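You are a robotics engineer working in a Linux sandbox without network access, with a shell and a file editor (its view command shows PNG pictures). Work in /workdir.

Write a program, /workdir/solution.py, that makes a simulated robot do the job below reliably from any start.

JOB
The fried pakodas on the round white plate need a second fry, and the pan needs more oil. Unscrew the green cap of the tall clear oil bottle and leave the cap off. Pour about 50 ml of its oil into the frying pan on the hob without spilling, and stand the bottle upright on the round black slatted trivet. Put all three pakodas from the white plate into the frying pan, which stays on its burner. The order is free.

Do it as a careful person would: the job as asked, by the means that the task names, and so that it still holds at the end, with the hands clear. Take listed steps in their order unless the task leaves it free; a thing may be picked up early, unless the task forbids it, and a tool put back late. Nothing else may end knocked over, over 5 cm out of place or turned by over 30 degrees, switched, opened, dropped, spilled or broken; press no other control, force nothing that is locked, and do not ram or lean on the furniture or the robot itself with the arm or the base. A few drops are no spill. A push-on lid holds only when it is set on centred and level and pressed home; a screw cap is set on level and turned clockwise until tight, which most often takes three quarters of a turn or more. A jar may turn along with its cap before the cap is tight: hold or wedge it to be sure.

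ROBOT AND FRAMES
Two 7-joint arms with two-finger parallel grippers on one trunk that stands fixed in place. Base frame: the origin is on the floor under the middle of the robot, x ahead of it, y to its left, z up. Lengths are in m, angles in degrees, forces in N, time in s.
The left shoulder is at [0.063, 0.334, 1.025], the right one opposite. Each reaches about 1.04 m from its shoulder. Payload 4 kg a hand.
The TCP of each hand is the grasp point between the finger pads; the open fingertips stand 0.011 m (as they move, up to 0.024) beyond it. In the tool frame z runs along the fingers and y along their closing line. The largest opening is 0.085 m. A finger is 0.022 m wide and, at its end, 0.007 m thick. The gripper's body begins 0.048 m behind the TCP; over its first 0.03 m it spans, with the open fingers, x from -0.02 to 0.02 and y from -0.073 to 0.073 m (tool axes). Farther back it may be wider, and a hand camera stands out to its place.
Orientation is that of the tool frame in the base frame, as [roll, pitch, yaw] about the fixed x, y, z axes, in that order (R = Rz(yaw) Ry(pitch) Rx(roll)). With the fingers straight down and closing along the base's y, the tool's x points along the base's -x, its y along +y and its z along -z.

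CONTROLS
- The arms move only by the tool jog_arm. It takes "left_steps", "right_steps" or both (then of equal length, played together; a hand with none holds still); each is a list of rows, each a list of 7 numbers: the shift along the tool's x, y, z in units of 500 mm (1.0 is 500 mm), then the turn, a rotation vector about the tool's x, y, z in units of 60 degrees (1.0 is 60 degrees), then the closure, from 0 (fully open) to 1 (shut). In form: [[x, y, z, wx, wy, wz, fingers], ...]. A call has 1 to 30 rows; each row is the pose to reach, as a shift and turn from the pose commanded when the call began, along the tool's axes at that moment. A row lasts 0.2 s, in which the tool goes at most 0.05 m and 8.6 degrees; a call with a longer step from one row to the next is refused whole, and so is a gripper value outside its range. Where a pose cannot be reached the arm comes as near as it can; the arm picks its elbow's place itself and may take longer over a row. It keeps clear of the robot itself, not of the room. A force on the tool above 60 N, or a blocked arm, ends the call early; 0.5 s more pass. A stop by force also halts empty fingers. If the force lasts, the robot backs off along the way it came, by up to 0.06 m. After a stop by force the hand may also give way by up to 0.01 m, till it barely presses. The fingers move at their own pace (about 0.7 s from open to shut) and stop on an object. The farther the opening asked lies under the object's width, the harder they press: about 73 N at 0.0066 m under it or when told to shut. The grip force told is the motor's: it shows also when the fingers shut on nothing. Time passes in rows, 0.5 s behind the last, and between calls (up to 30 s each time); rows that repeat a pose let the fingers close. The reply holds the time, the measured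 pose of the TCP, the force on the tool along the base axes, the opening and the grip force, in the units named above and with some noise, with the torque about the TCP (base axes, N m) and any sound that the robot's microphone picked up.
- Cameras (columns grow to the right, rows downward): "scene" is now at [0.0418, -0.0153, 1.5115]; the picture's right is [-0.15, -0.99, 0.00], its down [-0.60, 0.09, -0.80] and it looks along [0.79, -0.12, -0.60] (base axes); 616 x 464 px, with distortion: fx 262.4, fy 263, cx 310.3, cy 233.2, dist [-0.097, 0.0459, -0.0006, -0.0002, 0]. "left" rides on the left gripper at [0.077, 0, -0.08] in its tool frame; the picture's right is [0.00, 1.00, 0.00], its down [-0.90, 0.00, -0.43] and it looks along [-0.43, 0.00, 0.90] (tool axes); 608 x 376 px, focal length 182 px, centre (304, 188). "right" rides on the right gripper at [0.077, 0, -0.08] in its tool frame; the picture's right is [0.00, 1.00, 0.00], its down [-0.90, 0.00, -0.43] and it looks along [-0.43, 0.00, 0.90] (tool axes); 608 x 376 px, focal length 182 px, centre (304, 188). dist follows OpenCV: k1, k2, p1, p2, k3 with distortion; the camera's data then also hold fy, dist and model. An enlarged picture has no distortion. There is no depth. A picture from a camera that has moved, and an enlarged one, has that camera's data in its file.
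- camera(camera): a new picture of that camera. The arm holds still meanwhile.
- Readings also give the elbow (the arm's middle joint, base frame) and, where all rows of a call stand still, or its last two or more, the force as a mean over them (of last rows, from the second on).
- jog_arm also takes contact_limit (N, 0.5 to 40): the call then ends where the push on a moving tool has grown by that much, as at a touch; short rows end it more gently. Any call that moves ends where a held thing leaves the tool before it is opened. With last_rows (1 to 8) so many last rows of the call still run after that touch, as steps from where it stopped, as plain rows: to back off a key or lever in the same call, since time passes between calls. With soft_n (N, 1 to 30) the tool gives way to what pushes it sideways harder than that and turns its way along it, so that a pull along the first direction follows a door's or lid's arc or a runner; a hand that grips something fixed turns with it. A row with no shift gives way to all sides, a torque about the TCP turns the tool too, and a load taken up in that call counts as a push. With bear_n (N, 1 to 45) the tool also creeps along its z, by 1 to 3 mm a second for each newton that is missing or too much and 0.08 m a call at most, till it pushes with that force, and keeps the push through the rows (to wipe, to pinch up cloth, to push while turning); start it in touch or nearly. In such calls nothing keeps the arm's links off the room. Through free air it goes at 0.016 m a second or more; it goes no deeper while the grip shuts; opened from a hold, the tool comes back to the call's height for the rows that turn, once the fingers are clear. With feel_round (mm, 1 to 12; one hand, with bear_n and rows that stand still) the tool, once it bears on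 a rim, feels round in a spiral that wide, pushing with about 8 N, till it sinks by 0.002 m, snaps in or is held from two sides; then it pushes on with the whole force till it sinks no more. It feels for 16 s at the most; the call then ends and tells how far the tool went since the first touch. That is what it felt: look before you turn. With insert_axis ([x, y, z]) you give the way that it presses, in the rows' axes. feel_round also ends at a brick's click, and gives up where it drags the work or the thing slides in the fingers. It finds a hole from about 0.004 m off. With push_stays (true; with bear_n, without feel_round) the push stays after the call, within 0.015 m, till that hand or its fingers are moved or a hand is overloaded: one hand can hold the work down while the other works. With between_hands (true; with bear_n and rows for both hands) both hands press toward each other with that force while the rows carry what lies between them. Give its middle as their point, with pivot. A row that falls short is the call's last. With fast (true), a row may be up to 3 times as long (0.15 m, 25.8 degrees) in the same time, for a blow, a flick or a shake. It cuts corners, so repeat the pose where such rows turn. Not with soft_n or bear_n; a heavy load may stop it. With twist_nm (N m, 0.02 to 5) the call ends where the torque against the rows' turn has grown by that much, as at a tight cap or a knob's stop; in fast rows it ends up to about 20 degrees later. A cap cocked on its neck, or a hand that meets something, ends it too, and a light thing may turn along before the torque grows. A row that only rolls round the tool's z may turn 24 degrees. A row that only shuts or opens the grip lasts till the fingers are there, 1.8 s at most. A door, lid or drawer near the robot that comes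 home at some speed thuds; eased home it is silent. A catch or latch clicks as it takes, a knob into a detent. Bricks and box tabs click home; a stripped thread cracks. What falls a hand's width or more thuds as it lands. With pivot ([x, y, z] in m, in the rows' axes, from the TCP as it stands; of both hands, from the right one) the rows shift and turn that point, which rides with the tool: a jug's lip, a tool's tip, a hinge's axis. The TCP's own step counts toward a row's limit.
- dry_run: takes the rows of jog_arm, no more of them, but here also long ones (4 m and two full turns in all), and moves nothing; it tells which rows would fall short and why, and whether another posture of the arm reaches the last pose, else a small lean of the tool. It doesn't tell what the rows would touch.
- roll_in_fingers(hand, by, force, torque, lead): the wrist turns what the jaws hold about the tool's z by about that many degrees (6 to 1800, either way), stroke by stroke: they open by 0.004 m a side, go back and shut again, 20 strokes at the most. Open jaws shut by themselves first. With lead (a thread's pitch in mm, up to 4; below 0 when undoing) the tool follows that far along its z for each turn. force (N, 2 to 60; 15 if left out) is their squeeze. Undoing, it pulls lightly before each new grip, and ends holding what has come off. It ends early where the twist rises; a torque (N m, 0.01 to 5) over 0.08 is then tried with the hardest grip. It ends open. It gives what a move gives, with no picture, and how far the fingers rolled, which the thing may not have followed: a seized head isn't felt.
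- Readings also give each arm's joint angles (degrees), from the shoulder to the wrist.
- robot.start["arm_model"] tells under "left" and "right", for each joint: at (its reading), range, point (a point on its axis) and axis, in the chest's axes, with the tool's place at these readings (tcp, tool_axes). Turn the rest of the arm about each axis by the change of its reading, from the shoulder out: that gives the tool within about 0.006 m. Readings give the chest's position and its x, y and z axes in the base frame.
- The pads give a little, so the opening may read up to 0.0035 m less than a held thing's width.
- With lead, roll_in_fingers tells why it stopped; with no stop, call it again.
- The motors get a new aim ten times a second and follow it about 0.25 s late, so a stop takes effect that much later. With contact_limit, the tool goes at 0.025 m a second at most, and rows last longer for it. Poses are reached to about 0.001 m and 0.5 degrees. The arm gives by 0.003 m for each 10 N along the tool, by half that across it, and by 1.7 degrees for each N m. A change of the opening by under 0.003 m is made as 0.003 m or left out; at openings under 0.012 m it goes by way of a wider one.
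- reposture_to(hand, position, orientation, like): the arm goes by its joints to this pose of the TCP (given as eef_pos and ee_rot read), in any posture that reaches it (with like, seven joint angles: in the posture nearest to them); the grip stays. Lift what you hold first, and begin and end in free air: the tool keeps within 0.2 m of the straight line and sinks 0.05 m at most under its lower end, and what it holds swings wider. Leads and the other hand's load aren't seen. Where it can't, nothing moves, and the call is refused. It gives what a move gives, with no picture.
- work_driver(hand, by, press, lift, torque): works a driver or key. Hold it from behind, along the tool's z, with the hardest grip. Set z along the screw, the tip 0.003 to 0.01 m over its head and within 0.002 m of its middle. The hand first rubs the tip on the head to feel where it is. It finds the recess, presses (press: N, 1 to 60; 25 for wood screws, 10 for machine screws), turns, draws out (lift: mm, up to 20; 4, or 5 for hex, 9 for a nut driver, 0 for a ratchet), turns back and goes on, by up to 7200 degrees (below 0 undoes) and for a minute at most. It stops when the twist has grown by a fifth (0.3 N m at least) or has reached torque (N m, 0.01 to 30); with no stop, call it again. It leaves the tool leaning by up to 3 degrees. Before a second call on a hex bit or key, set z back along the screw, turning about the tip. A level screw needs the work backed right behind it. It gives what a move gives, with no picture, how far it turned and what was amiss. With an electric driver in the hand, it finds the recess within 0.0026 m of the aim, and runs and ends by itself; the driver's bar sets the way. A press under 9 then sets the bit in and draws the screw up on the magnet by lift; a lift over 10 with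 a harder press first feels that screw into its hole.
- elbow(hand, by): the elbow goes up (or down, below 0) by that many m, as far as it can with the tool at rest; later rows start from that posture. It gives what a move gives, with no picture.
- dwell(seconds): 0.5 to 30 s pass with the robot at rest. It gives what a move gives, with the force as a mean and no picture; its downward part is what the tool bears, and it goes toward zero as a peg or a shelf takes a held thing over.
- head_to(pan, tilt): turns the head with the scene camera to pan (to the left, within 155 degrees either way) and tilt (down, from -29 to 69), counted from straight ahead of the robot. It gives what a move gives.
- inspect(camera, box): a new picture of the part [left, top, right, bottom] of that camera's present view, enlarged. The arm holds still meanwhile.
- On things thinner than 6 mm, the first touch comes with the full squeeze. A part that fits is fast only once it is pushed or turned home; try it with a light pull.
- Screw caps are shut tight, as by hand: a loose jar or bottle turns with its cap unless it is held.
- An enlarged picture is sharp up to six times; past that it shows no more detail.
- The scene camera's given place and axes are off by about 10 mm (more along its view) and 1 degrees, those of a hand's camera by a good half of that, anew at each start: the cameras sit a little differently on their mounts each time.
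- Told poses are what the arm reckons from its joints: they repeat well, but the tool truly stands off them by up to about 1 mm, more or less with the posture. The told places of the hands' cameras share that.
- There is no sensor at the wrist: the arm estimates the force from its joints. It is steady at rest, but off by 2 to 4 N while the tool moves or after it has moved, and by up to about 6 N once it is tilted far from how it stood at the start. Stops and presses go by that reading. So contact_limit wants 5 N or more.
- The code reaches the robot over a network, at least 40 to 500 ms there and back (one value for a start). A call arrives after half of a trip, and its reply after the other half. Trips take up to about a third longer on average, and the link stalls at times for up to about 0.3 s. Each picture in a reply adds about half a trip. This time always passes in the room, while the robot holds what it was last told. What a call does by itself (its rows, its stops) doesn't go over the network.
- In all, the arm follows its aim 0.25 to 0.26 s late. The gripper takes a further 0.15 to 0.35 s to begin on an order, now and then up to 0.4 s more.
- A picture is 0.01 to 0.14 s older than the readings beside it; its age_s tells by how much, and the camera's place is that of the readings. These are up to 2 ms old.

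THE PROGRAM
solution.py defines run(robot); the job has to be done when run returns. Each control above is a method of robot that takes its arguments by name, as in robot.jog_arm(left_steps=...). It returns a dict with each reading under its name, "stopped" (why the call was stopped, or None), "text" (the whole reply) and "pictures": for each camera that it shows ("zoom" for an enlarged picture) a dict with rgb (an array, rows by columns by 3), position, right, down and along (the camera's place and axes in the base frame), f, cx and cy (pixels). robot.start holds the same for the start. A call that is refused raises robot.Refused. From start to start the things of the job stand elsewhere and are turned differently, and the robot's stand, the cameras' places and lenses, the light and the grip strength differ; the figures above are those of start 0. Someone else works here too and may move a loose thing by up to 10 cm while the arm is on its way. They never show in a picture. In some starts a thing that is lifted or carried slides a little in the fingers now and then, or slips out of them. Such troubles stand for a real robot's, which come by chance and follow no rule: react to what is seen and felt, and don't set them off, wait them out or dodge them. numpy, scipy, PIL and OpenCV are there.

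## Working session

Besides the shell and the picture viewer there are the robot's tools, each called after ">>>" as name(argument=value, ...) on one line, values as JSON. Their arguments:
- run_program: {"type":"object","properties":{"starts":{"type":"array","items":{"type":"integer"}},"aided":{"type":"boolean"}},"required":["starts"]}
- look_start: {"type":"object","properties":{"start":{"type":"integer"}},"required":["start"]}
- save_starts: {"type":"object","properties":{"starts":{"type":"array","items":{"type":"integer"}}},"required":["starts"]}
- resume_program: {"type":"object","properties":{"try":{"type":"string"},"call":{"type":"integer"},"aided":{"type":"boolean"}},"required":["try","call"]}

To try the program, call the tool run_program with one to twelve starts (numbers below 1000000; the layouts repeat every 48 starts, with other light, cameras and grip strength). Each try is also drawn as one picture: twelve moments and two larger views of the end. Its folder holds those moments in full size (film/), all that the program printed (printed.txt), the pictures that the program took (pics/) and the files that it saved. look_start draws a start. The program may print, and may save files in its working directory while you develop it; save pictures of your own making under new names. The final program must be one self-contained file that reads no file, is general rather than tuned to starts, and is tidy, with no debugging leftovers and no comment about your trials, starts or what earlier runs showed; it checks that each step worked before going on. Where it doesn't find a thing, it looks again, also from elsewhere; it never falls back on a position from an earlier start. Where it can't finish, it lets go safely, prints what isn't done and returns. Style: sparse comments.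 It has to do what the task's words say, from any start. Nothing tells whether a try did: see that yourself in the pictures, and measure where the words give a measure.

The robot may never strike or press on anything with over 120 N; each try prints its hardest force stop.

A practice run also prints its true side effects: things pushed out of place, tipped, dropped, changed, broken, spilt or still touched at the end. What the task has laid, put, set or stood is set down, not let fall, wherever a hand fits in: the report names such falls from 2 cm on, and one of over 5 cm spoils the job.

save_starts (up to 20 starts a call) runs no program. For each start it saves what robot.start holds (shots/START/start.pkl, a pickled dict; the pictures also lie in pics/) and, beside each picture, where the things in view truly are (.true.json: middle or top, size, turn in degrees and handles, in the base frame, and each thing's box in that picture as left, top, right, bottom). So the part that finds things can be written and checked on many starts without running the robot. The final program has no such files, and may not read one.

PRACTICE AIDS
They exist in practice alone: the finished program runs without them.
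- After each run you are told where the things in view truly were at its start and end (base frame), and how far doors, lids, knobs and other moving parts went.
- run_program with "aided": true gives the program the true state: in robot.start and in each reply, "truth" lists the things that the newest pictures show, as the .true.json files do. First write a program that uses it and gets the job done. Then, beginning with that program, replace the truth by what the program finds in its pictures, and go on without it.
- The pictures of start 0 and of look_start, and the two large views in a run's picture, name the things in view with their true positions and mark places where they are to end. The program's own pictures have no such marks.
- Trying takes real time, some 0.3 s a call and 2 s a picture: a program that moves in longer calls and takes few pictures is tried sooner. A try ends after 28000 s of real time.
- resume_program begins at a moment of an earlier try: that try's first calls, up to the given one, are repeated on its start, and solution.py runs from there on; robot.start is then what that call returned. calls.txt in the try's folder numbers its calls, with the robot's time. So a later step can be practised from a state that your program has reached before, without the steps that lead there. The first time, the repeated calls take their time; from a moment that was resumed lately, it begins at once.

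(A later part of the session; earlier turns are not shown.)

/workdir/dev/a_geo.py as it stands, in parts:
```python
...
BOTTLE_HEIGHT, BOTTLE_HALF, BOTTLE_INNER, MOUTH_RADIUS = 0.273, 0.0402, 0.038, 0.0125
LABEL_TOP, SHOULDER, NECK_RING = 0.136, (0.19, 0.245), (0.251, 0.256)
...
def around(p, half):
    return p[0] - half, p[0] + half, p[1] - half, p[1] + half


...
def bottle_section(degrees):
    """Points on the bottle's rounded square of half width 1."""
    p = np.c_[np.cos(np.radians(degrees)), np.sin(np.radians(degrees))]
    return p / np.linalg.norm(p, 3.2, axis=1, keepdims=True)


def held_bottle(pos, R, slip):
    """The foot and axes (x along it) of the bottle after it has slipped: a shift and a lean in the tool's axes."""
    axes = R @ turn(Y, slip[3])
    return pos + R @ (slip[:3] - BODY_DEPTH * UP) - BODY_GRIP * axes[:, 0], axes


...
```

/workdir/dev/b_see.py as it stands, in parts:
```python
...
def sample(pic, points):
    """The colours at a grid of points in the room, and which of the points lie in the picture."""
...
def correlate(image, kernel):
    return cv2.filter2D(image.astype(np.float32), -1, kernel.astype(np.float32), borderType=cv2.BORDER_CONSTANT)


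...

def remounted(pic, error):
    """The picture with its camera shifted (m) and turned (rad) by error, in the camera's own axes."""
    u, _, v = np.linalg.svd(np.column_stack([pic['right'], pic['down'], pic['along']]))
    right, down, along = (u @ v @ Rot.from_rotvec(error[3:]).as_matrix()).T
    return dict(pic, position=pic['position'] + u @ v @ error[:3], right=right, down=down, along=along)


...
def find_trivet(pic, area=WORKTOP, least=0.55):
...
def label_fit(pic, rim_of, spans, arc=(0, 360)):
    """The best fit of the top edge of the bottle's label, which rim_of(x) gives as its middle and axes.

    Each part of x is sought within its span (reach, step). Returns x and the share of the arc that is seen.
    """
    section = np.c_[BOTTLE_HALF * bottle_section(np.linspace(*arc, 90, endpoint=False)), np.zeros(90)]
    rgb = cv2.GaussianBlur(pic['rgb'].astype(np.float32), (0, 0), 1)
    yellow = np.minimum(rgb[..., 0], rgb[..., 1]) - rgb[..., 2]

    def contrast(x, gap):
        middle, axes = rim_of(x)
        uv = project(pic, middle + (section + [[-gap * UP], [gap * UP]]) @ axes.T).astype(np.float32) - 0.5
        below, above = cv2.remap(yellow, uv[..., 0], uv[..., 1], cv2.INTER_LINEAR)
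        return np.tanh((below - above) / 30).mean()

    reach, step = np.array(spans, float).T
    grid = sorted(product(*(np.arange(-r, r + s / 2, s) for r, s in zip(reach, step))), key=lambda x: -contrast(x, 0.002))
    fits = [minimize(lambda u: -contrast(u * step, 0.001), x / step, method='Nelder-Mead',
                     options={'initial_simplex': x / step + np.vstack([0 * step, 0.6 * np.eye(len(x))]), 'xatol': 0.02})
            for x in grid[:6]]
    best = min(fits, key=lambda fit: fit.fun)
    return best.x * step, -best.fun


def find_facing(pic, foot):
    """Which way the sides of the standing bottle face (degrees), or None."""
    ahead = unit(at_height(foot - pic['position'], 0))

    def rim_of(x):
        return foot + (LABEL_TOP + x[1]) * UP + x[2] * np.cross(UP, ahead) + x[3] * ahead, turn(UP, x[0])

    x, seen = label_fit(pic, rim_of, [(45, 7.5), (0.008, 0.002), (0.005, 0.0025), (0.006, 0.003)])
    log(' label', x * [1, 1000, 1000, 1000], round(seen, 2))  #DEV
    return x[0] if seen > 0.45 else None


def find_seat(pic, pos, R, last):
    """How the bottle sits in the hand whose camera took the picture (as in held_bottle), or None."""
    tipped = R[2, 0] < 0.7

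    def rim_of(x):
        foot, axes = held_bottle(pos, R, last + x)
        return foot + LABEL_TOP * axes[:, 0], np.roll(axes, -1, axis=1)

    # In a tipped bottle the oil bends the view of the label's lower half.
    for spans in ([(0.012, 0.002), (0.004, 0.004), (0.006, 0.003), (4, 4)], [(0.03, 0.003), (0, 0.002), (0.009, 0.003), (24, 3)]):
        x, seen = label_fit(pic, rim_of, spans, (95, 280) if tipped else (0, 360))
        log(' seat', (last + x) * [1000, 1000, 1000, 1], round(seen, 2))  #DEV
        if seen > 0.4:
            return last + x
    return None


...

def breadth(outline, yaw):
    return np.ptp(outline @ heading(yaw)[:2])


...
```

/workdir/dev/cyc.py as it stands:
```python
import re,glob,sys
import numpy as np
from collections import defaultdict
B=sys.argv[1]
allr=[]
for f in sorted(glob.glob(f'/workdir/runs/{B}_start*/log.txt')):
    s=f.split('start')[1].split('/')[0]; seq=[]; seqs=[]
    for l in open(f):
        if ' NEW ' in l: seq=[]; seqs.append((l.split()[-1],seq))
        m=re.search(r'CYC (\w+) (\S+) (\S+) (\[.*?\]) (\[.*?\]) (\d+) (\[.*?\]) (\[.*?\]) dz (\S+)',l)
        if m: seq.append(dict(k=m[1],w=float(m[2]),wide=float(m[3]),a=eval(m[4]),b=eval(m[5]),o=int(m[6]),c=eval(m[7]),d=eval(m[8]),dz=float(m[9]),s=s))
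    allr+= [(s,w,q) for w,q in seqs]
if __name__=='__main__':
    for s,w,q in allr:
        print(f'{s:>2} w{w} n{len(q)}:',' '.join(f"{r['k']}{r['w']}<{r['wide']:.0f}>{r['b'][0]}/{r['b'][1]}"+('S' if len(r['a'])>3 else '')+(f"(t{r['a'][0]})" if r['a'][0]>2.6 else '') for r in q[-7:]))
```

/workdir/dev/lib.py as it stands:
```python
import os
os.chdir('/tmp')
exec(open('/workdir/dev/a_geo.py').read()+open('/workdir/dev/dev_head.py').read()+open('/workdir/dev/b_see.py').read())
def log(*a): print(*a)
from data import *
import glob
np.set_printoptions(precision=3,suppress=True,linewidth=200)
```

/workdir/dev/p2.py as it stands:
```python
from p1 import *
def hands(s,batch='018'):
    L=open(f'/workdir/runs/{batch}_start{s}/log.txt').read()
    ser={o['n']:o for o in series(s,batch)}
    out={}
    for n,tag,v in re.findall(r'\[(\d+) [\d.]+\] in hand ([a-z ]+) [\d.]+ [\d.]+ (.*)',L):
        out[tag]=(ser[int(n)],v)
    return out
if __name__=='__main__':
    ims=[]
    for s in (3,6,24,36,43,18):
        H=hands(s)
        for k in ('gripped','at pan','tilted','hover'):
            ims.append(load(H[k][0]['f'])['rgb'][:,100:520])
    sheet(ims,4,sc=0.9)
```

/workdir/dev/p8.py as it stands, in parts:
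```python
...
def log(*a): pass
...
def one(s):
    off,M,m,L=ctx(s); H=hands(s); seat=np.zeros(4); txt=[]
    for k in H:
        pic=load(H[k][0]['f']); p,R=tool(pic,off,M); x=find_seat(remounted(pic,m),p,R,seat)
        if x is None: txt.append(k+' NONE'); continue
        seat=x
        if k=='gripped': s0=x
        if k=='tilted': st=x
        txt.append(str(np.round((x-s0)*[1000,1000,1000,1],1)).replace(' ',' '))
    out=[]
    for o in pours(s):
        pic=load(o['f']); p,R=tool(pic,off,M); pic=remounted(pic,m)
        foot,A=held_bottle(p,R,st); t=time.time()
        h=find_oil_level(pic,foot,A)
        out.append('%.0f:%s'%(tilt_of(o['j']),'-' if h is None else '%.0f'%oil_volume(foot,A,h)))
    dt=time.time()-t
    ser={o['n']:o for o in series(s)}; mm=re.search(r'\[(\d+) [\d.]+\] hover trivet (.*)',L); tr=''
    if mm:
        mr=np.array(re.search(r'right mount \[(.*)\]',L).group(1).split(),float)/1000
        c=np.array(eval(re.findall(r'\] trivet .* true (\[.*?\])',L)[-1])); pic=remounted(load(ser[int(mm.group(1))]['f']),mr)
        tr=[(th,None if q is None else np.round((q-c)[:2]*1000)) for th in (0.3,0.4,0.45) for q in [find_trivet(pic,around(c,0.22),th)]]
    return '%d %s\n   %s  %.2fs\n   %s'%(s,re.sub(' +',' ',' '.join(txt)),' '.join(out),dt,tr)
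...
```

```bash
cd /workdir/dev; python3 - <<'E'
s=open('b_see.py').read()
a=s.index('def find_seat'); b=s.index('def breadth(')
s=s[:a]+'''def find_seat(pic, pos, R, first=None):
    """How the bottle sits in the hand whose camera took the picture (as in held_bottle), or None.

    Once the first seat is known, the bottle is taken to slip only along the pads.
    """
    def seat(x):
        return x if first is None else first + np.insert(x, 1, 0)

    def rim_of(x):
        foot, axes = held_bottle(pos, R, seat(x))
        return foot + LABEL_TOP * axes[:, 0], np.roll(axes, -1, axis=1)

    if first is None:
        spans = [(0.012, 0.002), (0.006, 0.003), (0.009, 0.003), (2, 2)]
    else:
        spans = [(0.03, 0.002), (0.009, 0.003), (24, 3)]
    # In a tipped bottle the oil bends the view of the label's lower half.
    x, seen = label_fit(pic, rim_of, spans, (95, 280) if R[2, 0] < 0.7 else (0, 360))
    log(' seat', (seat(x) - (0 if first is None else first)) * [1000, 1000, 1000, 1], round(seen, 2))  #DEV
    return seat(x) if seen > 0.35 else None


def find_oil_level(pic, foot, axes):
    """The height of the oil in the tipped bottle, from where its bright surface meets the far wall, or None."""
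    along, step = np.arange(0.142, 0.188, 0.0005), 0.00005
    wall = BOTTLE_INNER * bottle_section(np.arange(15, 150, 5))
    levels = foot[2] + along.mean() * axes[2, 0] + np.arange(0.012, -0.034, -step)
    height = levels[:, None] - foot[2] - along * axes[2, 0]
    y, z = (np.interp(height, wall @ axes[2, 1:], part) for part in wall.T)
    rgb, seen = sample(pic, foot + np.stack([along + 0 * y, y, z], -1) @ axes.T)
    red = np.log(rgb[..., 0] + 20)
    sharp, lasting = (np.r_[-np.ones(n), 0, np.ones(n)][:, None] / n for n in (14, 50))
    rise = np.minimum(correlate(red, sharp), correlate(red, lasting)) * (correlate(seen, np.abs(lasting)) > 1.99)
    rise = rise.mean(1) * (levels < pic['position'][2] + 0.001)
    if rise.max() < 0.1:
        return None
    top = np.argmax(rise > 0.6 * rise.max())
    edge = np.s_[top:top + 40]
    log('   rise %.2f dep %.1f' % (rise.max(), 1000 * (pic['position'][2] - levels[top])))  #DEV
    return np.average(levels[edge], weights=np.clip(rise[edge] - 0.6 * rise[edge].max(), 0, None))


'''+s[b:]
open('b_see.py','w').write(s)
s=open('p8.py').read()
s=s.replace("seat=np.zeros(4)","s0=None").replace("p,R,seat)","p,R,s0)")
s=s.replace("[(th,None if q is None else np.round((q-c)[:2]*1000)) for th in (0.3,0.4,0.45) for q in [find_trivet(pic,around(c,0.22),th)]]","''")
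open('p8.py','w').write(s)
E
OMP_NUM_THREADS=1 python3 p8.py
```

```text
1 [0. 0. 0. 0.] [-0.1 0. 0. 0. ] [-0. 0. -0.2 -0.1] [ 0.1 0. -0.6 -0.6]
   72:478 76:470 76:458 80:469 80:458 81:441 82:448  0.02s
   
3 [0. 0. 0. 0.] [-0. 0. 0. -0.] [ 0.1 0. -0.3 -0.3] [-0.7 0. 0.9 0.4] [-0.6 0. 0. -0.1] [-0.1 0. -0.4 -0.2] [-0.1 0. -0.3 -0.1] [ 0. 0. -0.3 -0.2]
   72:362 76:374 76:375 80:381 80:371 82:384 82:372 82:372 83:334 83:371 83:371 85:367 85:364 86:367 86:358 87:364 87:364 89:362 89:363 90:371 90:364 90:364 92:366 92:343 92:340 92:336 92:334 92:332 94:335 93:297 87:299 87:290  0.03s
   
5 [0. 0. 0. 0.] [0. 0. 0. 0.] [ 0.1 0. -0.6 -0.3] [-0.1 0. -0. 0. ] [-0.8 0. 1.2 0.7] [-0.1 0. -0.1 0.1] [-3.2 0. -2.1 0.5] [-3.2 0. -2.1 0.4]
   72:408 76:400 76:383 80:380 80:380 80:380 82:361 82:380 83:377 83:378 85:373 85:374 86:372 86:370 87:383 87:371 87:371 89:385 89:370 91:395 91:368 92:378 92:345 92:341 92:331 92:327 92:321 86:340 86:339  0.02s
   
6 [0. 0. 0. 0.] [-0.1 0. 0.2 -0. ] [ 0. 0. -0.1 -0.2] [-0.4 0. 0.4 0.2] [-0.5 0. 0.2 0. ] [ 0. 0. -0.1 -0.2] [-0.1 0. 0.2 -0. ] [-0.1 0. 0.3 -0.4]
   72:382 76:377 76:378 80:374 80:378 80:378 82:368 81:375 81:375 83:366 83:364 83:364 85:370 85:362 86:366 86:368 88:365 88:368 89:365 89:363 91:374 91:366 91:365 92:373 92:339 86:363 86:333  0.03s
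   
10 [0. 0. 0. 0.] [-0.1 0. 0.2 0.1] [ 0.1 0. -0.4 -0.2] [-0.5 0. 0.5 0.4] [-1.4 0. 19.7 -9.7] [-0.5 0. -1.4 0.3] [-0.6 0. -1.6 0.2] [-0.5 0. -1.7 0.1]
   72:434 76:426 76:430 80:400 80:427 82:428 82:426 82:426 83:415 83:419 85:429 85:415 86:419 86:413 88:419 88:414 89:420 89:414 91:420 91:397 91:392 91:383 91:378 91:375 92:384 92:346 86:362 86:349  0.03s
   
15 [0. 0. 0. 0.] [-0. 0. 0. -0.] [ 0.1 0. -0.4 -0.2] [ 0.1 0. -0.5 -0.4] [-0.8 0. 1.2 0.4] [ 0.2 0. -0.5 -0.3] [ 0.1 0. -0.3 -0.1] [ 0.1 0. -0.1 0. ]
   72:343 76:322 76:337 80:335 80:335 82:336 82:334 83:334 83:334 85:322 85:330 85:330 86:336 86:327 88:333 88:327 89:333 89:328 89:328 91:335 91:326 92:336 92:323 92:320 94:309 94:289 88:287 88:284  0.02s
   
21 [0. 0. 0. 0.] [0. 0. 0. 0.] [ 0. 0. -0. -0.1] [-0.3 0. 0.2 -0.1] [-0.9 0. 1.3 0.5] [ 0. 0. -0.1 -0.2] [ 0. 0. -0. -0.1] [ 0.1 0. -0. -0.1]
   72:- 76:330 76:330 80:373 80:326 82:323 82:325 83:323 83:325 85:314 85:321 86:330 86:316 87:332 88:317 87:317 89:321 89:315 91:336 91:318 92:329 92:315 94:325 94:292 94:287 94:276 94:270 88:287 88:265  0.03s
   
24 [0. 0. 0. 0.] [-0. 0. 0. -0.] [ 0.1 0. -0. -0.1] [-0.3 0. -0. -0.1] [-0.5 0. 0.4 -0. ] [-2.4 0. -1.6 -0.1] [-2.4 0. -1.2 0.3] [-2.4 0. -1.2 0.1]
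   72:- 76:338 76:347 80:321 80:340 82:311 82:340 83:334 83:340 85:339 85:337 86:334 86:336 87:334 87:333 89:346 89:331 91:339 91:336 92:335 92:328 94:343 94:298 94:294 87:277 87:287  0.03s
   
33 [0. 0. 0. 0.] [0. 0. 0. 0.] [0.1 0. 0.4 0.4] [-8.9 0. -2. 1.8] [-39.9 0. 113.7 -21.8] [-8.4 0. -2. 1.7] [-8.6 0. -1.3 2.1] [-8.5 0. -1.6 1.9]
   72:339 76:406 76:387 80:369 80:385 81:386 81:382 83:389 83:382 85:375 85:375 85:375 86:395 86:373 87:378 87:370 87:370 89:387 89:373 91:381 91:368 92:380 92:345 92:339 92:331 92:326 92:320 86:328 86:322  0.02s
   
36 [0. 0. 0. 0.] [ 0. 0. -0. -0.] [-5.5 0. -2. 0.6] [-11.4 0. -4.1 1.4] [-11.4 0. -4.1 1.5] [-12.4 0. 10.8 -14.3] [-17.3 0. 10.1 -15.5] [-17.5 0. 10.6 -15.6]
   72:376 76:378 76:375 76:375 80:371 80:372 82:371 82:370 83:370 83:368 85:358 85:360 85:361 86:361 86:358 88:365 88:358 89:355 89:357 89:357 90:365 90:356 90:356 92:364 92:337 92:328 92:323 92:320 86:339 86:322  0.02s
   
43 [0. 0. 0. 0.] [-0. 0. 0. -0.2] [-0.2 0. 0.4 -0.2] [-0.3 0. -0.1 -0.4] [-0.6 0. 0.6 -0. ] [-0.2 0. 0.2 -0.2] [-0.2 0. 0.5 -0.1] [-0.2 0. 0.6 -0. ]
   72:382 76:358 76:386 76:386 80:390 80:383 81:746 81:383 83:364 83:375 85:395 85:368 86:383 86:378 87:380 87:371 89:387 89:376 91:377 91:375 92:382 92:358 92:352 92:345 92:342 92:338 93:347 93:314 88:303 88:303  0.02s
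   
18 [0. 0. 0. 0.] [ 0.1 0. -0.1 -0.8] [-9.3 0. -1.6 0.5] [-9.6 0. -1.6 0.8] [-9.6 0. -1.3 1.1] [-9.3 0. -1.6 0.5] [-14.8 0. -2. 1.1] [-14.8 0. -2.2 0.7]
   72:358 76:310 76:334 80:342 80:332 82:372 82:332 83:296 83:331 84:337 84:322 86:328 86:325 88:327 88:323 89:319 89:321 91:351 91:322 92:321 92:320 92:317 94:315 94:289 94:284 94:276 94:272 94:268 94:265 94:262 94:261 88:283 88:282  0.02s
   
```

```bash
cd /workdir/dev; python3 - <<'E'
import sys; sys.argv=['x','028']
exec(open('cyc.py').read().split("if __name__")[0])
for s,w,q in allr:
    print(f'{s:>3}',' '.join(f"{r['w']}:{r['b'][0]}/{r['a'][2]:.0f}>{r['b'][1]:.0f}" for r in q[:7]))
E
grep -h SHUT /workdir/runs/028*/log.txt | head -12
```

```text
100 21.8:24.9/22>22 21.4:25.5/22>21 21.0:25.3/23>23 20.6:24.4/25>26 20.2:24.0/22>22 19.8:23.5/26>27 19.4:23.5/27>28
100 21.8:25.3/21>21 21.4:25.3/22>21 21.0:24.9/23>23 20.6:24.0/25>26 20.2:24.0/26>26 19.8:24.0/24>25 19.4:23.5/27>27
102 21.8:25.6/21>21 21.4:25.6/20>20 21.0:25.6/21>21 20.6:24.8/24>24 20.2:24.8/22>22 19.8:24.4/25>24 19.4:24.1/25>26
102 21.8:24.1/10>10 21.4:24.1/8>9 21.0:24.1/12>12 20.6:24.1/13>13 20.2:23.7/14>14 19.8:23.7/19>19 19.4:23.7/21>21
102 21.8:25.6/21>21 21.4:25.6/21>21 21.0:25.2/21>21 20.6:24.8/24>23 20.2:24.8/22>22 19.8:24.4/25>25 19.4:24.1/26>26
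103 21.8:24.8/18>17 21.4:24.8/21>22 21.0:23.9/17>17 20.6:23.9/24>25 20.2:23.9/23>22 19.8:23.7/30>30 19.4:22.8/20>20
103 21.8:24.8/24>19 21.4:23.9/16>17 21.0:23.9/17>16 20.6:23.7/17>16 20.2:23.2/24>24 19.8:23.2/22>21 19.4:23.2/25>25
103 21.8:24.4/16>15 21.4:24.4/18>18 21.0:23.9/20>20 20.6:23.7/17>16 20.2:23.2/23>22 19.8:22.8/20>20 19.4:22.8/25>24
111 21.8:26.0/20>20 21.4:26.0/19>19 21.0:25.6/21>22 20.6:25.2/23>22 20.2:25.2/23>24 19.8:24.8/23>23 19.4:24.8/24>24
111 21.8:26.4/19>19 21.4:25.6/21>21 21.0:25.2/22>23 20.6:25.2/23>23 20.2:25.2/23>23 19.8:24.4/23>24 19.4:24.4/24>24
111 21.8:24.8/9>10 21.4:24.4/11>11 21.0:24.4/16>17 20.6:24.4/18>18 20.2:24.4/18>19 19.8:24.4/19>19 19.4:24.0/23>23
 15 21.8:24.8/24>19 21.4:24.8/20>20 21.0:24.4/21>21 20.6:23.6/15>16 20.2:23.6/16>16 19.8:23.2/21>21 19.4:22.8/26>26
 15 21.8:24.0/12>12 21.4:23.6/14>14 21.0:23.6/15>15 20.6:23.6/21>21 20.2:22.8/16>17
 15 21.8:24.0/26>17 21.4:24.4/16>16 21.0:24.0/16>16 20.6:23.6/21>21 20.2:23.6/21>20 19.8:23.2/27>28 19.4:22.8/22>21
 21 21.8:25.5/23>24 21.4:24.5/25>25 21.0:24.5/23>23 20.6:23.1/17>18
 21 21.8:24.5/14>14 21.4:24.1/16>16 21.0:24.1/23>23 20.6:24.1/23>22 20.2:23.1/26>26 19.8:22.8/20>20 19.4:22.8/20>20
 21 21.8:24.5/25>14 21.4:24.5/15>15 21.0:23.5/14>14 20.6:23.5/16>16 20.2:23.1/22>22 19.8:23.1/25>26 19.4:22.1/32>15
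  3 21.8:26.4/25>24 21.4:26.0/26>26 21.0:26.0/24>24 20.6:25.2/27>27 20.2:24.8/29>29 19.8:24.8/29>29 19.4:24.4/30>30
  3 21.8:25.6/18>19 21.4:25.2/20>19 21.0:24.4/20>21 20.6:24.0/22>21 20.2:24.0/22>22 19.8:24.0/22>23 19.4:23.6/23>23
  3 21.8:25.6/22>23 21.4:25.6/22>22 21.0:25.2/22>22 20.6:24.8/23>23 20.2:24.8/24>24 19.8:24.0/26>26 19.4:23.6/28>28
 33 21.8:25.7/25>25 21.4:25.7/23>23 21.0:25.1/26>26 20.6:24.8/27>26 20.2:24.3/28>28 19.8:24.3/28>28 19.4:23.5/30>30
 33 21.8:25.1/19>19 21.4:24.8/20>20 21.0:24.3/20>20 20.6:24.0/20>20 20.2:24.0/22>21 19.8:23.5/22>22 19.4:22.7/24>25
 33 21.8:25.7/21>21 21.4:25.1/22>22 21.0:24.8/23>23 20.6:24.0/25>24 20.2:24.0/21>21 19.8:23.5/26>27 19.4:23.2/28>27
  5 21.8:25.2/22>22 21.4:24.8/20>20 21.0:24.0/15>16 20.6:24.4/24>24 20.2:24.0/26>25 19.8:23.6/19>20 19.4:23.2/25>25
  5 21.8:26.0/24>24 21.4:24.8/26>27 21.0:24.8/25>24 20.6:24.4/28>28 20.2:24.0/30>30 19.8:24.0/30>30 19.4:23.6/32>32
  5 21.8:25.2/22>22 21.4:24.4/16>16 21.0:24.4/17>18 20.6:24.0/21>21 20.2:23.6/21>21 19.8:23.2/26>25 19.4:23.6/24>25
 55 21.8:26.9/21>21 21.4:26.3/22>23 21.0:26.0/24>24 20.6:26.0/25>24 20.2:25.5/25>25 19.8:25.5/26>25 19.4:24.9/27>27
 55 21.8:26.3/19>20 21.4:25.5/21>21 21.0:25.2/23>23 20.6:24.9/23>23 20.2:24.9/24>24 19.8:24.4/24>24 19.4:24.4/24>25
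 55 21.8:24.9/11>11 21.4:24.4/12>12 21.0:24.4/13>12 20.6:24.4/17>17 20.2:24.4/19>18 19.8:24.4/19>19 19.4:24.1/24>24
 63 21.8:24.8/24>23 21.4:22.0/53>0
 63 21.8:24.4/19>20 21.4:24.4/20>20 21.0:24.0/16>16 20.6:23.6/22>20 20.2:23.2/18>18 19.8:22.8/23>24 19.4:22.4/24>23
 63 21.8:24.8/23>23 21.4:24.0/15>15 21.0:24.0/16>17 20.6:23.2/17>18 20.2:23.2/20>20 19.8:22.8/17>18
 69 21.8:26.0/22>23 21.4:25.6/23>23 21.0:24.8/25>24 20.6:24.8/22>22 20.2:23.6/26>26 19.8:24.4/25>25 19.4:23.6/28>27
 69 21.8:25.2/24>24 21.4:25.2/24>24 21.0:24.8/26>26 20.6:24.4/28>28 20.2:24.4/24>24 19.8:24.0/29>29 19.4:24.0/29>28
 69 21.8:23.2/8>9
[2 2.7] SHUT [1.5, 0.0, 63.0] 0.0 62.8
[2 2.6] SHUT [1.4, 0.0, 57.8] 0.0 57.9
[2 2.7] SHUT [1.6, 0.0, 54.4] 0.0 53.3
[2 2.6] SHUT [1.6, 0.0, 45.3] 0.0 46.4
[2 2.9] SHUT [1.6, 0.0, 51.9] 0.0 52.1
[2 2.8] SHUT [1.6, 0.0, 59.2] 0.0 58.8
[2 2.6] SHUT [1.4, 0.0, 66.0] 0.0 64.9
[2 3.5] SHUT [2.3, 0.0, 56.1] 0.0 56.2
[2 2.7] SHUT [1.6, 0.0, 52.5] 0.0 53.0
[2 2.8] SHUT [1.6, 0.0, 52.5] 0.0 52.3
[2 2.8] SHUT [1.6, 0.0, 52.5] 0.0 53.2
[2 2.8] SHUT [1.8, 0.0, 63.2] 0.0 63.2
```

```bash
cd /workdir/dev; python3 - <<'E'
s=open('b_see.py').read()
s=s.replace('''    Each part of x is sought within its span (reach, step). Returns x and the share of the arc that is seen.''','''    Each part of x is sought within its span (reach, step, cost of a step). Returns x and how well it fits, up to 1.''')
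s=s.replace('''        return np.tanh((below - above) / 30).mean()

    reach, step = np.array(spans, float).T
''','''        return np.tanh((below - above) / 30).mean() - np.abs(x / step) @ cost

''')
s=s.replace('''    rgb = cv2.GaussianBlur(pic['rgb'].astype(np.float32), (0, 0), 1)
    yellow =''','''    reach, step, cost = np.array(spans, float).T
    rgb = cv2.GaussianBlur(pic['rgb'].astype(np.float32), (0, 0), 1)
    yellow =''')
s=s.replace("[(45, 7.5), (0.008, 0.002), (0.005, 0.0025), (0.006, 0.003)]","[(45, 7.5, 0), (0.008, 0.002, 0), (0.005, 0.0025, 0), (0.006, 0.003, 0)]")
s=s.replace("[(0.012, 0.002), (0.006, 0.003), (0.009, 0.003), (2, 2)]","[(0.012, 0.002, 0), (0.006, 0.003, 0), (0.009, 0.003, 0), (2, 2, 0)]")
s=s.replace("[(0.03, 0.002), (0.009, 0.003), (24, 3)]","[(0.03, 0.002, 0.001), (0.009, 0.003, 0.02), (24, 3, 0.02)]")
s=s.replace("return seat(x) if seen > 0.35 else None","return seat(x) if seen > 0.3 else None")
s=s.replace('''def remounted(pic, error):
    """The picture with its camera shifted (m) and turned (rad) by error, in the camera's own axes."""
    u, _, v = np.linalg.svd(np.column_stack([pic['right'], pic['down'], pic['along']]))
''','''def camera_axes(pic):
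    return np.column_stack([pic['right'], pic['down'], pic['along']])


def remounted(pic, error):
    """The picture with its camera shifted (m) and turned (rad) by error, in the camera's own axes."""
    u, _, v = np.linalg.svd(camera_axes(pic))
''')
open('b_see.py','w').write(s)
E
OMP_NUM_THREADS=1 python3 p8.py | grep -v ':'
```

```text
1 [0. 0. 0. 0.] [-0.1 0. -0. 0. ] [-0.1 0. -0. -0. ] [-0. 0. -0.1 -0.2]
   
3 [0. 0. 0. 0.] [-0. 0. 0. -0.] [0. 0. 0. 0.] [-0.6 0. 0.3 0. ] [-0.6 0. 0. -0.1] [-0.1 0. -0.3 -0. ] [-0.2 0. -0.1 0. ] [-0.1 0. -0. -0. ]
   
5 [0. 0. 0. 0.] [0. 0. 0. 0.] [-0. 0. -0.1 0. ] [-0.1 0. -0. 0. ] [-0.4 0. 0.1 0. ] [-0.1 0. -0. 0. ] [-3.3 0. -2. 0.4] [-3.3 0. -1.8 0.5]
   
6 [0. 0. 0. 0.] [-0. 0. 0. -0.1] [ 0.1 0. -0. -0.1] [-0.4 0. 0.1 -0. ] [-0.4 0. 0. -0. ] [ 0. 0. -0. -0.1] [-0. 0. 0.1 -0.1] [-0. 0. 0.1 -0.5]
   
10 [0. 0. 0. 0.] [0. 0. 0. 0.] [-0. 0. -0. 0.] [-0.4 0. 0. 0. ] [-0.4 0. 0. 0. ] [-0.6 0. -1.4 0.3] [-0.7 0. -1.3 0.3] [-0.5 0. -1.7 0.1]
   
15 [0. 0. 0. 0.] [-0. 0. -0. 0.] [-0. 0. 0. 0.] [-0.1 0. -0. -0.1] [-0.4 0. 0.4 0. ] [ 0. 0. -0. 0.] [0. 0. 0. 0.] [ 0.1 0. -0. 0. ]
   
21 [0. 0. 0. 0.] [0. 0. 0. 0.] [ 0. 0. 0. -0.] [-0.2 0. 0.1 -0.1] [-0.6 0. 0.5 0. ] [ 0. 0. -0. -0.] [0. 0. 0. 0.] [ 0.1 0. 0. -0.1]
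   
24 [0. 0. 0. 0.] [-0. 0. -0. -0.] [ 0.1 0. 0. -0.1] [-0.2 0. -0. -0. ] [-0.3 0. 0.1 -0.2] [-2.4 0. -1.4 0. ] [-2.5 0. -1.1 0.3] [-2.4 0. -1.1 0.1]
   
33 [0. 0. 0. 0.] [0. 0. 0. 0.] [0.1 0. 0. 0.1] [-8.9 0. -2. 1.8] [-8.9 0. -2.1 1.8] [-8.5 0. -1.6 2. ] [-8.7 0. -1.2 2.1] [-8.5 0. -1.5 1.9]
   
36 [0. 0. 0. 0.] [ 0. 0. -0. -0.] [-5.5 0. -2. 0.7] [-11.5 0. -4.1 1.4] [-11.5 0. -4. 1.5] [-11.4 0. -3.2 1.3] [-16.6 0. -3.2 2.1] [-16.4 0. -3.6 1.7]
   
43 [0. 0. 0. 0.] [ 0. 0. 0. -0.1] [-0.1 0. 0. -0.3] [-0.3 0. 0. -0.2] [-0.5 0. 0.4 -0.1] [-0.1 0. 0. -0.2] [-0. 0. 0.2 -0.2] [-0.1 0. 0.3 -0.1]
   
18 [0. 0. 0. 0.] [ 0.1 0. 0. -0.8] [-9.3 0. -1.6 0.5] [-9.7 0. -1.4 0.9] [-9.7 0. -1.2 1.1] [-9.4 0. -1.3 0.7] [-14.9 0. -1.9 1.2] [-14.8 0. -2.1 0.7]
   
```

```bash
cd /workdir/runs; grep -h 'in hand' 017_start1/log.txt | cut -c1-200; tail -30 017_start1/log.txt | cut -c1-220; cat 017_start1/printed.txt | tail -5 | cut -c1-600
```

```text
[147 255.6]   grip 0.0270 0.0276 1.7
[148 257.2]   grip 0.0265 0.0276 2.5
[149 258.8]   grip 0.0261 0.0273 3.9
[152 266.8]  over pan True 0.0273 4.1 [27.7, 48.4, 4.9, 46.5, -4.8, 55.2, 2.8]
[153 266.8]  pan [ 0.838 -0.05   0.961] err mm [ 0.472 -0.492] true [0.804, -0.126, 0.948] -114.0 0
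[156 270.6]  release [-0.    -0.001  0.   ] 4.1 [[0.916, 0.964], [0.92, 0.945], [0.92, 0.945]]
[161 275.7] in pan [array([-38.772,  18.816]), array([  0.721, -34.232]), array([27.373, 21.266])] [([0.92, 0.945], 0), ([0.92, 0.945], 2), ([0.92, 0.945], 1)]
[163 278.3] lumps 0
[165 280.0] cap [ 0.448 -0.297  1.146] err mm [-1.061  1.868] true [0.449, -0.299, 1.137] 147.0 0
[170 285.9]  cap [ 0.449 -0.297  1.146] err mm [-0.497  1.73 ] true [0.449, -0.299, 1.137] 147.0 0
[173 291.3]  cap [ 0.449 -0.301  1.146] err mm [-0.111 -1.658] true [0.449, -0.299, 1.137] 147.0 0
[176 294.6]  cap [ 0.447 -0.299  1.146] err mm [-2.025 -0.148] true [0.449, -0.299, 1.137] 147.0 0
[180 297.5]  cap down [ 0.446 -0.299  1.146] err mm [-2.789 -0.029] true [0.449, -0.299, 1.137] 147.0 0
[181 299.7]  cap grip 0.0364 57.9 -1.0
[185 312.1] true yaw [{'name': 'sunflower oil bottle', 'centre': [0.449, -0.299, 1.007], 'size': [0.08, 0.08, 0.273], 'yaw': 147.0, 'tilt': 0, 'foot_top_z': [0.87, 1.143]}] [ 0.449 -0.299  0.87 ]
[188 315.2] true yaw [{'name': 'sunflower oil bottle', 'centre': [0.449, -0.298, 1.006], 'size': [0.08, 0.08, 0.273], 'yaw': 110.0, 'tilt': 0, 'foot_top_z': [0.87, 1.143]}] [ 0.449 -0.299  0.87 ]
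[193 322.4] body 0.0749 57.9 [{'name': 'sunflower oil bottle', 'centre': [0.449, -0.299, 1.007], 'size': [0.08, 0.08, 0.273], 'yaw': 110.0, 'tilt': 0, 'foot_top_z': [0.87, 1.143]}] [-0.     0.001  0.001]
[194 350.2]    ! roll_in_fingers it has come off its thread and is still held {'fingers rolled': -380.0, 'strokes': 3}
[194 350.2] roll [ 0.001 -0.001  0.008] 0.0364 58.3 0.0749 [-14.3, 11.9, -24.6, 73.5, 5.1, 95.2, 158.7]
[195 352.2] front edge 0.36000000000000015
[195 352.2] cap spot [ 0.53 -0.46  0.87]
[196 354.7]    ! jog_arm None {'right hand out of reach, approached as far as the arm can': 'row 8 (row 8: joint 6, 7 at its end (1 is at the shoulder); short by 0.004 m and 4.0 degrees)'}
[197 355.7]    ! jog_arm None {'right hand out of reach, approached as far as the arm can': 'row 2 (row 2: joint 6, 7 at its end (1 is at the shoulder); short by 0.007 m and 5.0 degrees)'}
[198 356.6]    ! jog_arm None {'right hand out of reach, approached as far as the arm can': 'row 2 (row 2: joint 6, 7 at its end (1 is at the shoulder); short by 0.009 m and 4.0 degrees)'}
[199 359.2]    ! jog_arm stopped in row 10 (right hand): the force on the tool changed by as much as was asked; the commanded pose now lies on the row's line, as far along as  {}
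[200 360.4]    ! jog_arm stopped in row 3 (right hand): the force on the tool changed by as much as was asked; the commanded pose now lies on the row's line, as far along as t {}
[201 360.4] cap down [-0.069  0.134  0.274] 0.0364 [{'name': 'lid', 'centre': [0.46, -0.326, 1.153], 'size': [0.037, 0.037, 0.018], 'yaw': -178.0, 'tilt': 2, 'foot_top_z': [1.144, 1.163]}]
[202 361.9]    ! jog_arm None {'heard': 'thud'}
[203 362.8]    ! jog_arm None {'right hand out of reach, approached as far as the arm can': 'row 2 (row 2: joint 6, 7 at its end (1 is at the shoulder); short by 0.004 m and 3.0 degrees)'}
[209 380.7] at pan [ 0.    -0.001 -0.001] 0.0741 [{'name': 'sunflower oil bottle', 'centre': [0.853, -0.028, 1.149], 'size': [0.08, 0.08, 0.273], 'yaw': 173.0, 'tilt': 20, 'foot_top_z': [1.007, 1.292]}] [38.3, 48.4, 11.2
    ~~~~^^^^^^^^^^^
  File "solution.py", line 930, in shot
    DATA.append(dict(tag=tag, t=n['t'], pic=n['pictures']['zoom'], pos=arm.pos, R=arm.axes, mount=arm.mount, truth=self.link.truth.get('sunflower oil bottle'), width=arm.width))
                                ~^^^^^
KeyError: 't'
```

```bash
cd /workdir/dev; wc -l *.py mk.sh; cat mk.sh; cat a_geo.py dev_head.py
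```

```text
   153 a_geo.py
   336 b_see.py
   152 c_arm.py
    15 cyc.py
    14 cyc2.py
    14 cyc3.py
   469 d_job.py
    19 data.py
     6 dev_head.py
    19 e10.py
    44 e11.py
    48 e12.py
   107 e13.py
    55 e14.py
    60 e15.py
    48 e16.py
    50 e17.py
    44 e18.py
    56 e19.py
    24 e9.py
     7 lib.py
   145 mock.py
    29 p0.py
    36 p1.py
    15 p2.py
    20 p3.py
    50 p4.py
    20 p5.py
    31 p6.py
     8 p7.py
    30 p8.py
    17 t5.py
     6 t6.py
     9 t7.py
    35 t8.py
     6 t9.py
     2 mk.sh
  2199 total
#!/bin/bash
cd /workdir/dev; cat a_geo.py dev_head.py b_see.py c_arm.py d_job.py "$@" > ../solution.py; python3 -m py_compile ../solution.py
"""Put three pakodas in the pan, uncap the oil bottle, pour 50 ml and stand the bottle on the trivet.

The left hand moves the pakodas and holds the bottle; the right hand works the cap and watches.
"""
from itertools import product

import cv2
import numpy as np
from scipy.optimize import least_squares, minimize
from scipy.spatial.transform import Rotation as Rot

X, Y, UP = np.eye(3)
OPEN = 0.085

# Heights and sizes (m)
COUNTER = 0.87
GRATE = COUNTER + 0.046
BOTTLE_HEIGHT, BOTTLE_HALF, BOTTLE_INNER, MOUTH_RADIUS = 0.273, 0.0402, 0.038, 0.0125
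LABEL_TOP, SHOULDER, NECK_RING = 0.136, (0.19, 0.245), (0.251, 0.256)
CAP_TOP, CAP_HEIGHT, CAP_RADIUS = 0.276, 0.018, 0.0183
TRIVET_TOP, TRIVET_RADIUS, SLAT_PITCH = COUNTER + 0.018, 0.09, 0.0205
PLATE_RIM, PLATE_FLOOR, PLATE_RADIUS = COUNTER + 0.02, COUNTER + 0.006, 0.1
PAN_RIM, PAN_FLOOR, PAN_RADIUS = COUNTER + 0.091, COUNTER + 0.05, 0.101
PAKODA_HALF = 0.0125

# The left hand holds the bottle this far above its foot and past its axis
BODY_GRIP, BODY_DEPTH = 0.1, 0.002

# Where to search: x from, x to, y from, y to
WORKTOP = (0.2, 0.8, -0.8, 0.55)
HOB = (0.6, 1.1, -0.4, 0.3)


class Unfinished(Exception):
    pass


# ---------------------------------------------------------------- geometry

def unit(v):
    v = np.asarray(v, float)
    return v / np.linalg.norm(v, axis=-1, keepdims=True)


def turn(axis, deg):
    x, y, z = axis / np.linalg.norm(axis)
    k = np.array([[0, -z, y], [z, 0, -x], [-y, x, 0]])
    a = np.radians(deg)
    return np.eye(3) + np.sin(a) * k + (1 - np.cos(a)) * k @ k


def heading(deg):
    return np.array([np.cos(np.radians(deg)), np.sin(np.radians(deg)), 0.0])


def bearing(v):
    return np.degrees(np.arctan2(v[1], v[0]))


def wrap(deg, period=360):
    return (deg + period / 2) % period - period / 2


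def at_height(p, z):
    return np.array([p[0], p[1], z])


def apart(a, b):
    return np.linalg.norm((np.asarray(a) - b)[..., :2], axis=-1)


def around(p, half):
    return p[0] - half, p[0] + half, p[1] - half, p[1] + half


def tool_axes(yaw, pitch, roll=0.0):
    """Fingers toward yaw and pitch degrees below level; at roll 0 the camera is on the upper side."""
    z = heading(yaw) * np.cos(np.radians(pitch)) - UP * np.sin(np.radians(pitch))
    y = heading(yaw - 90)
    return np.column_stack([np.cross(y, z), y, z]) @ turn(UP, roll)


def fingertip(width):
    """How far the fingertips stand beyond the TCP at this opening."""
    return np.sqrt(0.057 ** 2 - (width / 2 - 0.005) ** 2) - 0.033


def bottle_section(degrees):
    """Points on the bottle's rounded square of half width 1."""
    p = np.c_[np.cos(np.radians(degrees)), np.sin(np.radians(degrees))]
    return p / np.linalg.norm(p, 3.2, axis=1, keepdims=True)


def held_bottle(pos, R, slip):
    """The foot and axes (x along it) of the bottle after it has slipped: a shift and a lean in the tool's axes."""
    axes = R @ turn(Y, slip[3])
    return pos + R @ (slip[:3] - BODY_DEPTH * UP) - BODY_GRIP * axes[:, 0], axes


def oil_volume(foot, axes, level):
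    """How many millilitres of the tipped bottle lie under this level."""
    cell = 0.04
    grid = np.array(list(product(np.arange(cell / 2 - 1, 1, cell), repeat=2)))
    section = grid[np.linalg.norm(grid, 3.2, axis=1) < 1]
    along = np.arange(0.005, BOTTLE_HEIGHT, 0.002)[:, None]
    half = np.interp(along, SHOULDER, [BOTTLE_INNER, MOUTH_RADIUS])
    depth = level - foot[2] - along * axes[2, 0] - half * (section @ axes[2, 1:])
    return (np.clip(depth / (cell * half) + 0.5, 0, 1) * (cell * half) ** 2).sum() * 0.002 * 1e6


class Chain:
    def __init__(self, model, chest, chest_axes):
        axes = np.array(chest_axes, float).T
        self.at = np.array(model['at'], float)
        low, high = np.array(model['range'], float).T
        self.low, self.high = low + [6, 6, 6, 22, 6, 4, 6], high - [6, 6, 6, 5, 6, 4, 6]
        self.point = np.array(model['point']) @ axes.T + chest
        self.axis = np.array(model['axis']) @ axes.T
        self.tcp = axes @ model['tcp'] + chest
        self.axes = axes @ np.array(model['tool_axes']).T
        self.shoulder = self.point[1]

    def forward(self, q):
        R, t, points, axes = np.eye(3), np.zeros(3), [], []
        for p, a, change in zip(self.point, self.axis, q - self.at):
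            points.append(R @ p + t)
            axes.append(R @ a)
            step = turn(a, change)
            t = t + R @ (p - step @ p)
            R = R @ step
        return R @ self.tcp + t, R @ self.axes, np.array(points), np.array(axes)

    def posture(self, pos, R):
        """Joint angles for this pose with the elbow up and a margin to every limit, or None."""
        wrist = pos - R[:, 2] * np.linalg.norm(self.tcp - self.point[5]) - self.shoulder
        if not 0.25 < np.linalg.norm(wrist) < 0.73:
            return None
        steep = R[2, 2] < -0.5
        q = np.array([bearing(wrist) * self.axis[0, 2], 30, 0, 90, 0, 70 if steep else -60, 0])
        for i in range(70):
            p, Q, points, axes = self.forward(q)
            miss = np.r_[pos - p, 0.3 * Rot.from_matrix(R @ Q.T).as_rotvec()]
            if i > 20 and np.linalg.norm(miss) < 5e-4:
                return q
            J = np.vstack([np.cross(axes, p - points).T, 0.3 * axes.T])
            inverse = J.T @ np.linalg.inv(J @ J.T + 1e-4 * np.eye(6))
            step = np.degrees(inverse @ miss)
            if i < 20:
                step -= 0.4 * q[2] * (np.eye(7) - inverse @ J)[:, 2]
            q = np.clip(q + step / max(1, np.abs(step).max() / 20), self.low, self.high)
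        return None


_LOG = open('log.txt', 'w')  #DEV
_JOB = []  #DEV
def log(*a):  #DEV
    np.set_printoptions(precision=3, suppress=True, linewidth=200)  #DEV
    l = _JOB[0].link if _JOB else None  #DEV
    print('[%s %s]' % (getattr(l, 'count', 0), l.now['t']) if l else '', *a, file=_LOG, flush=True)  #DEV
```

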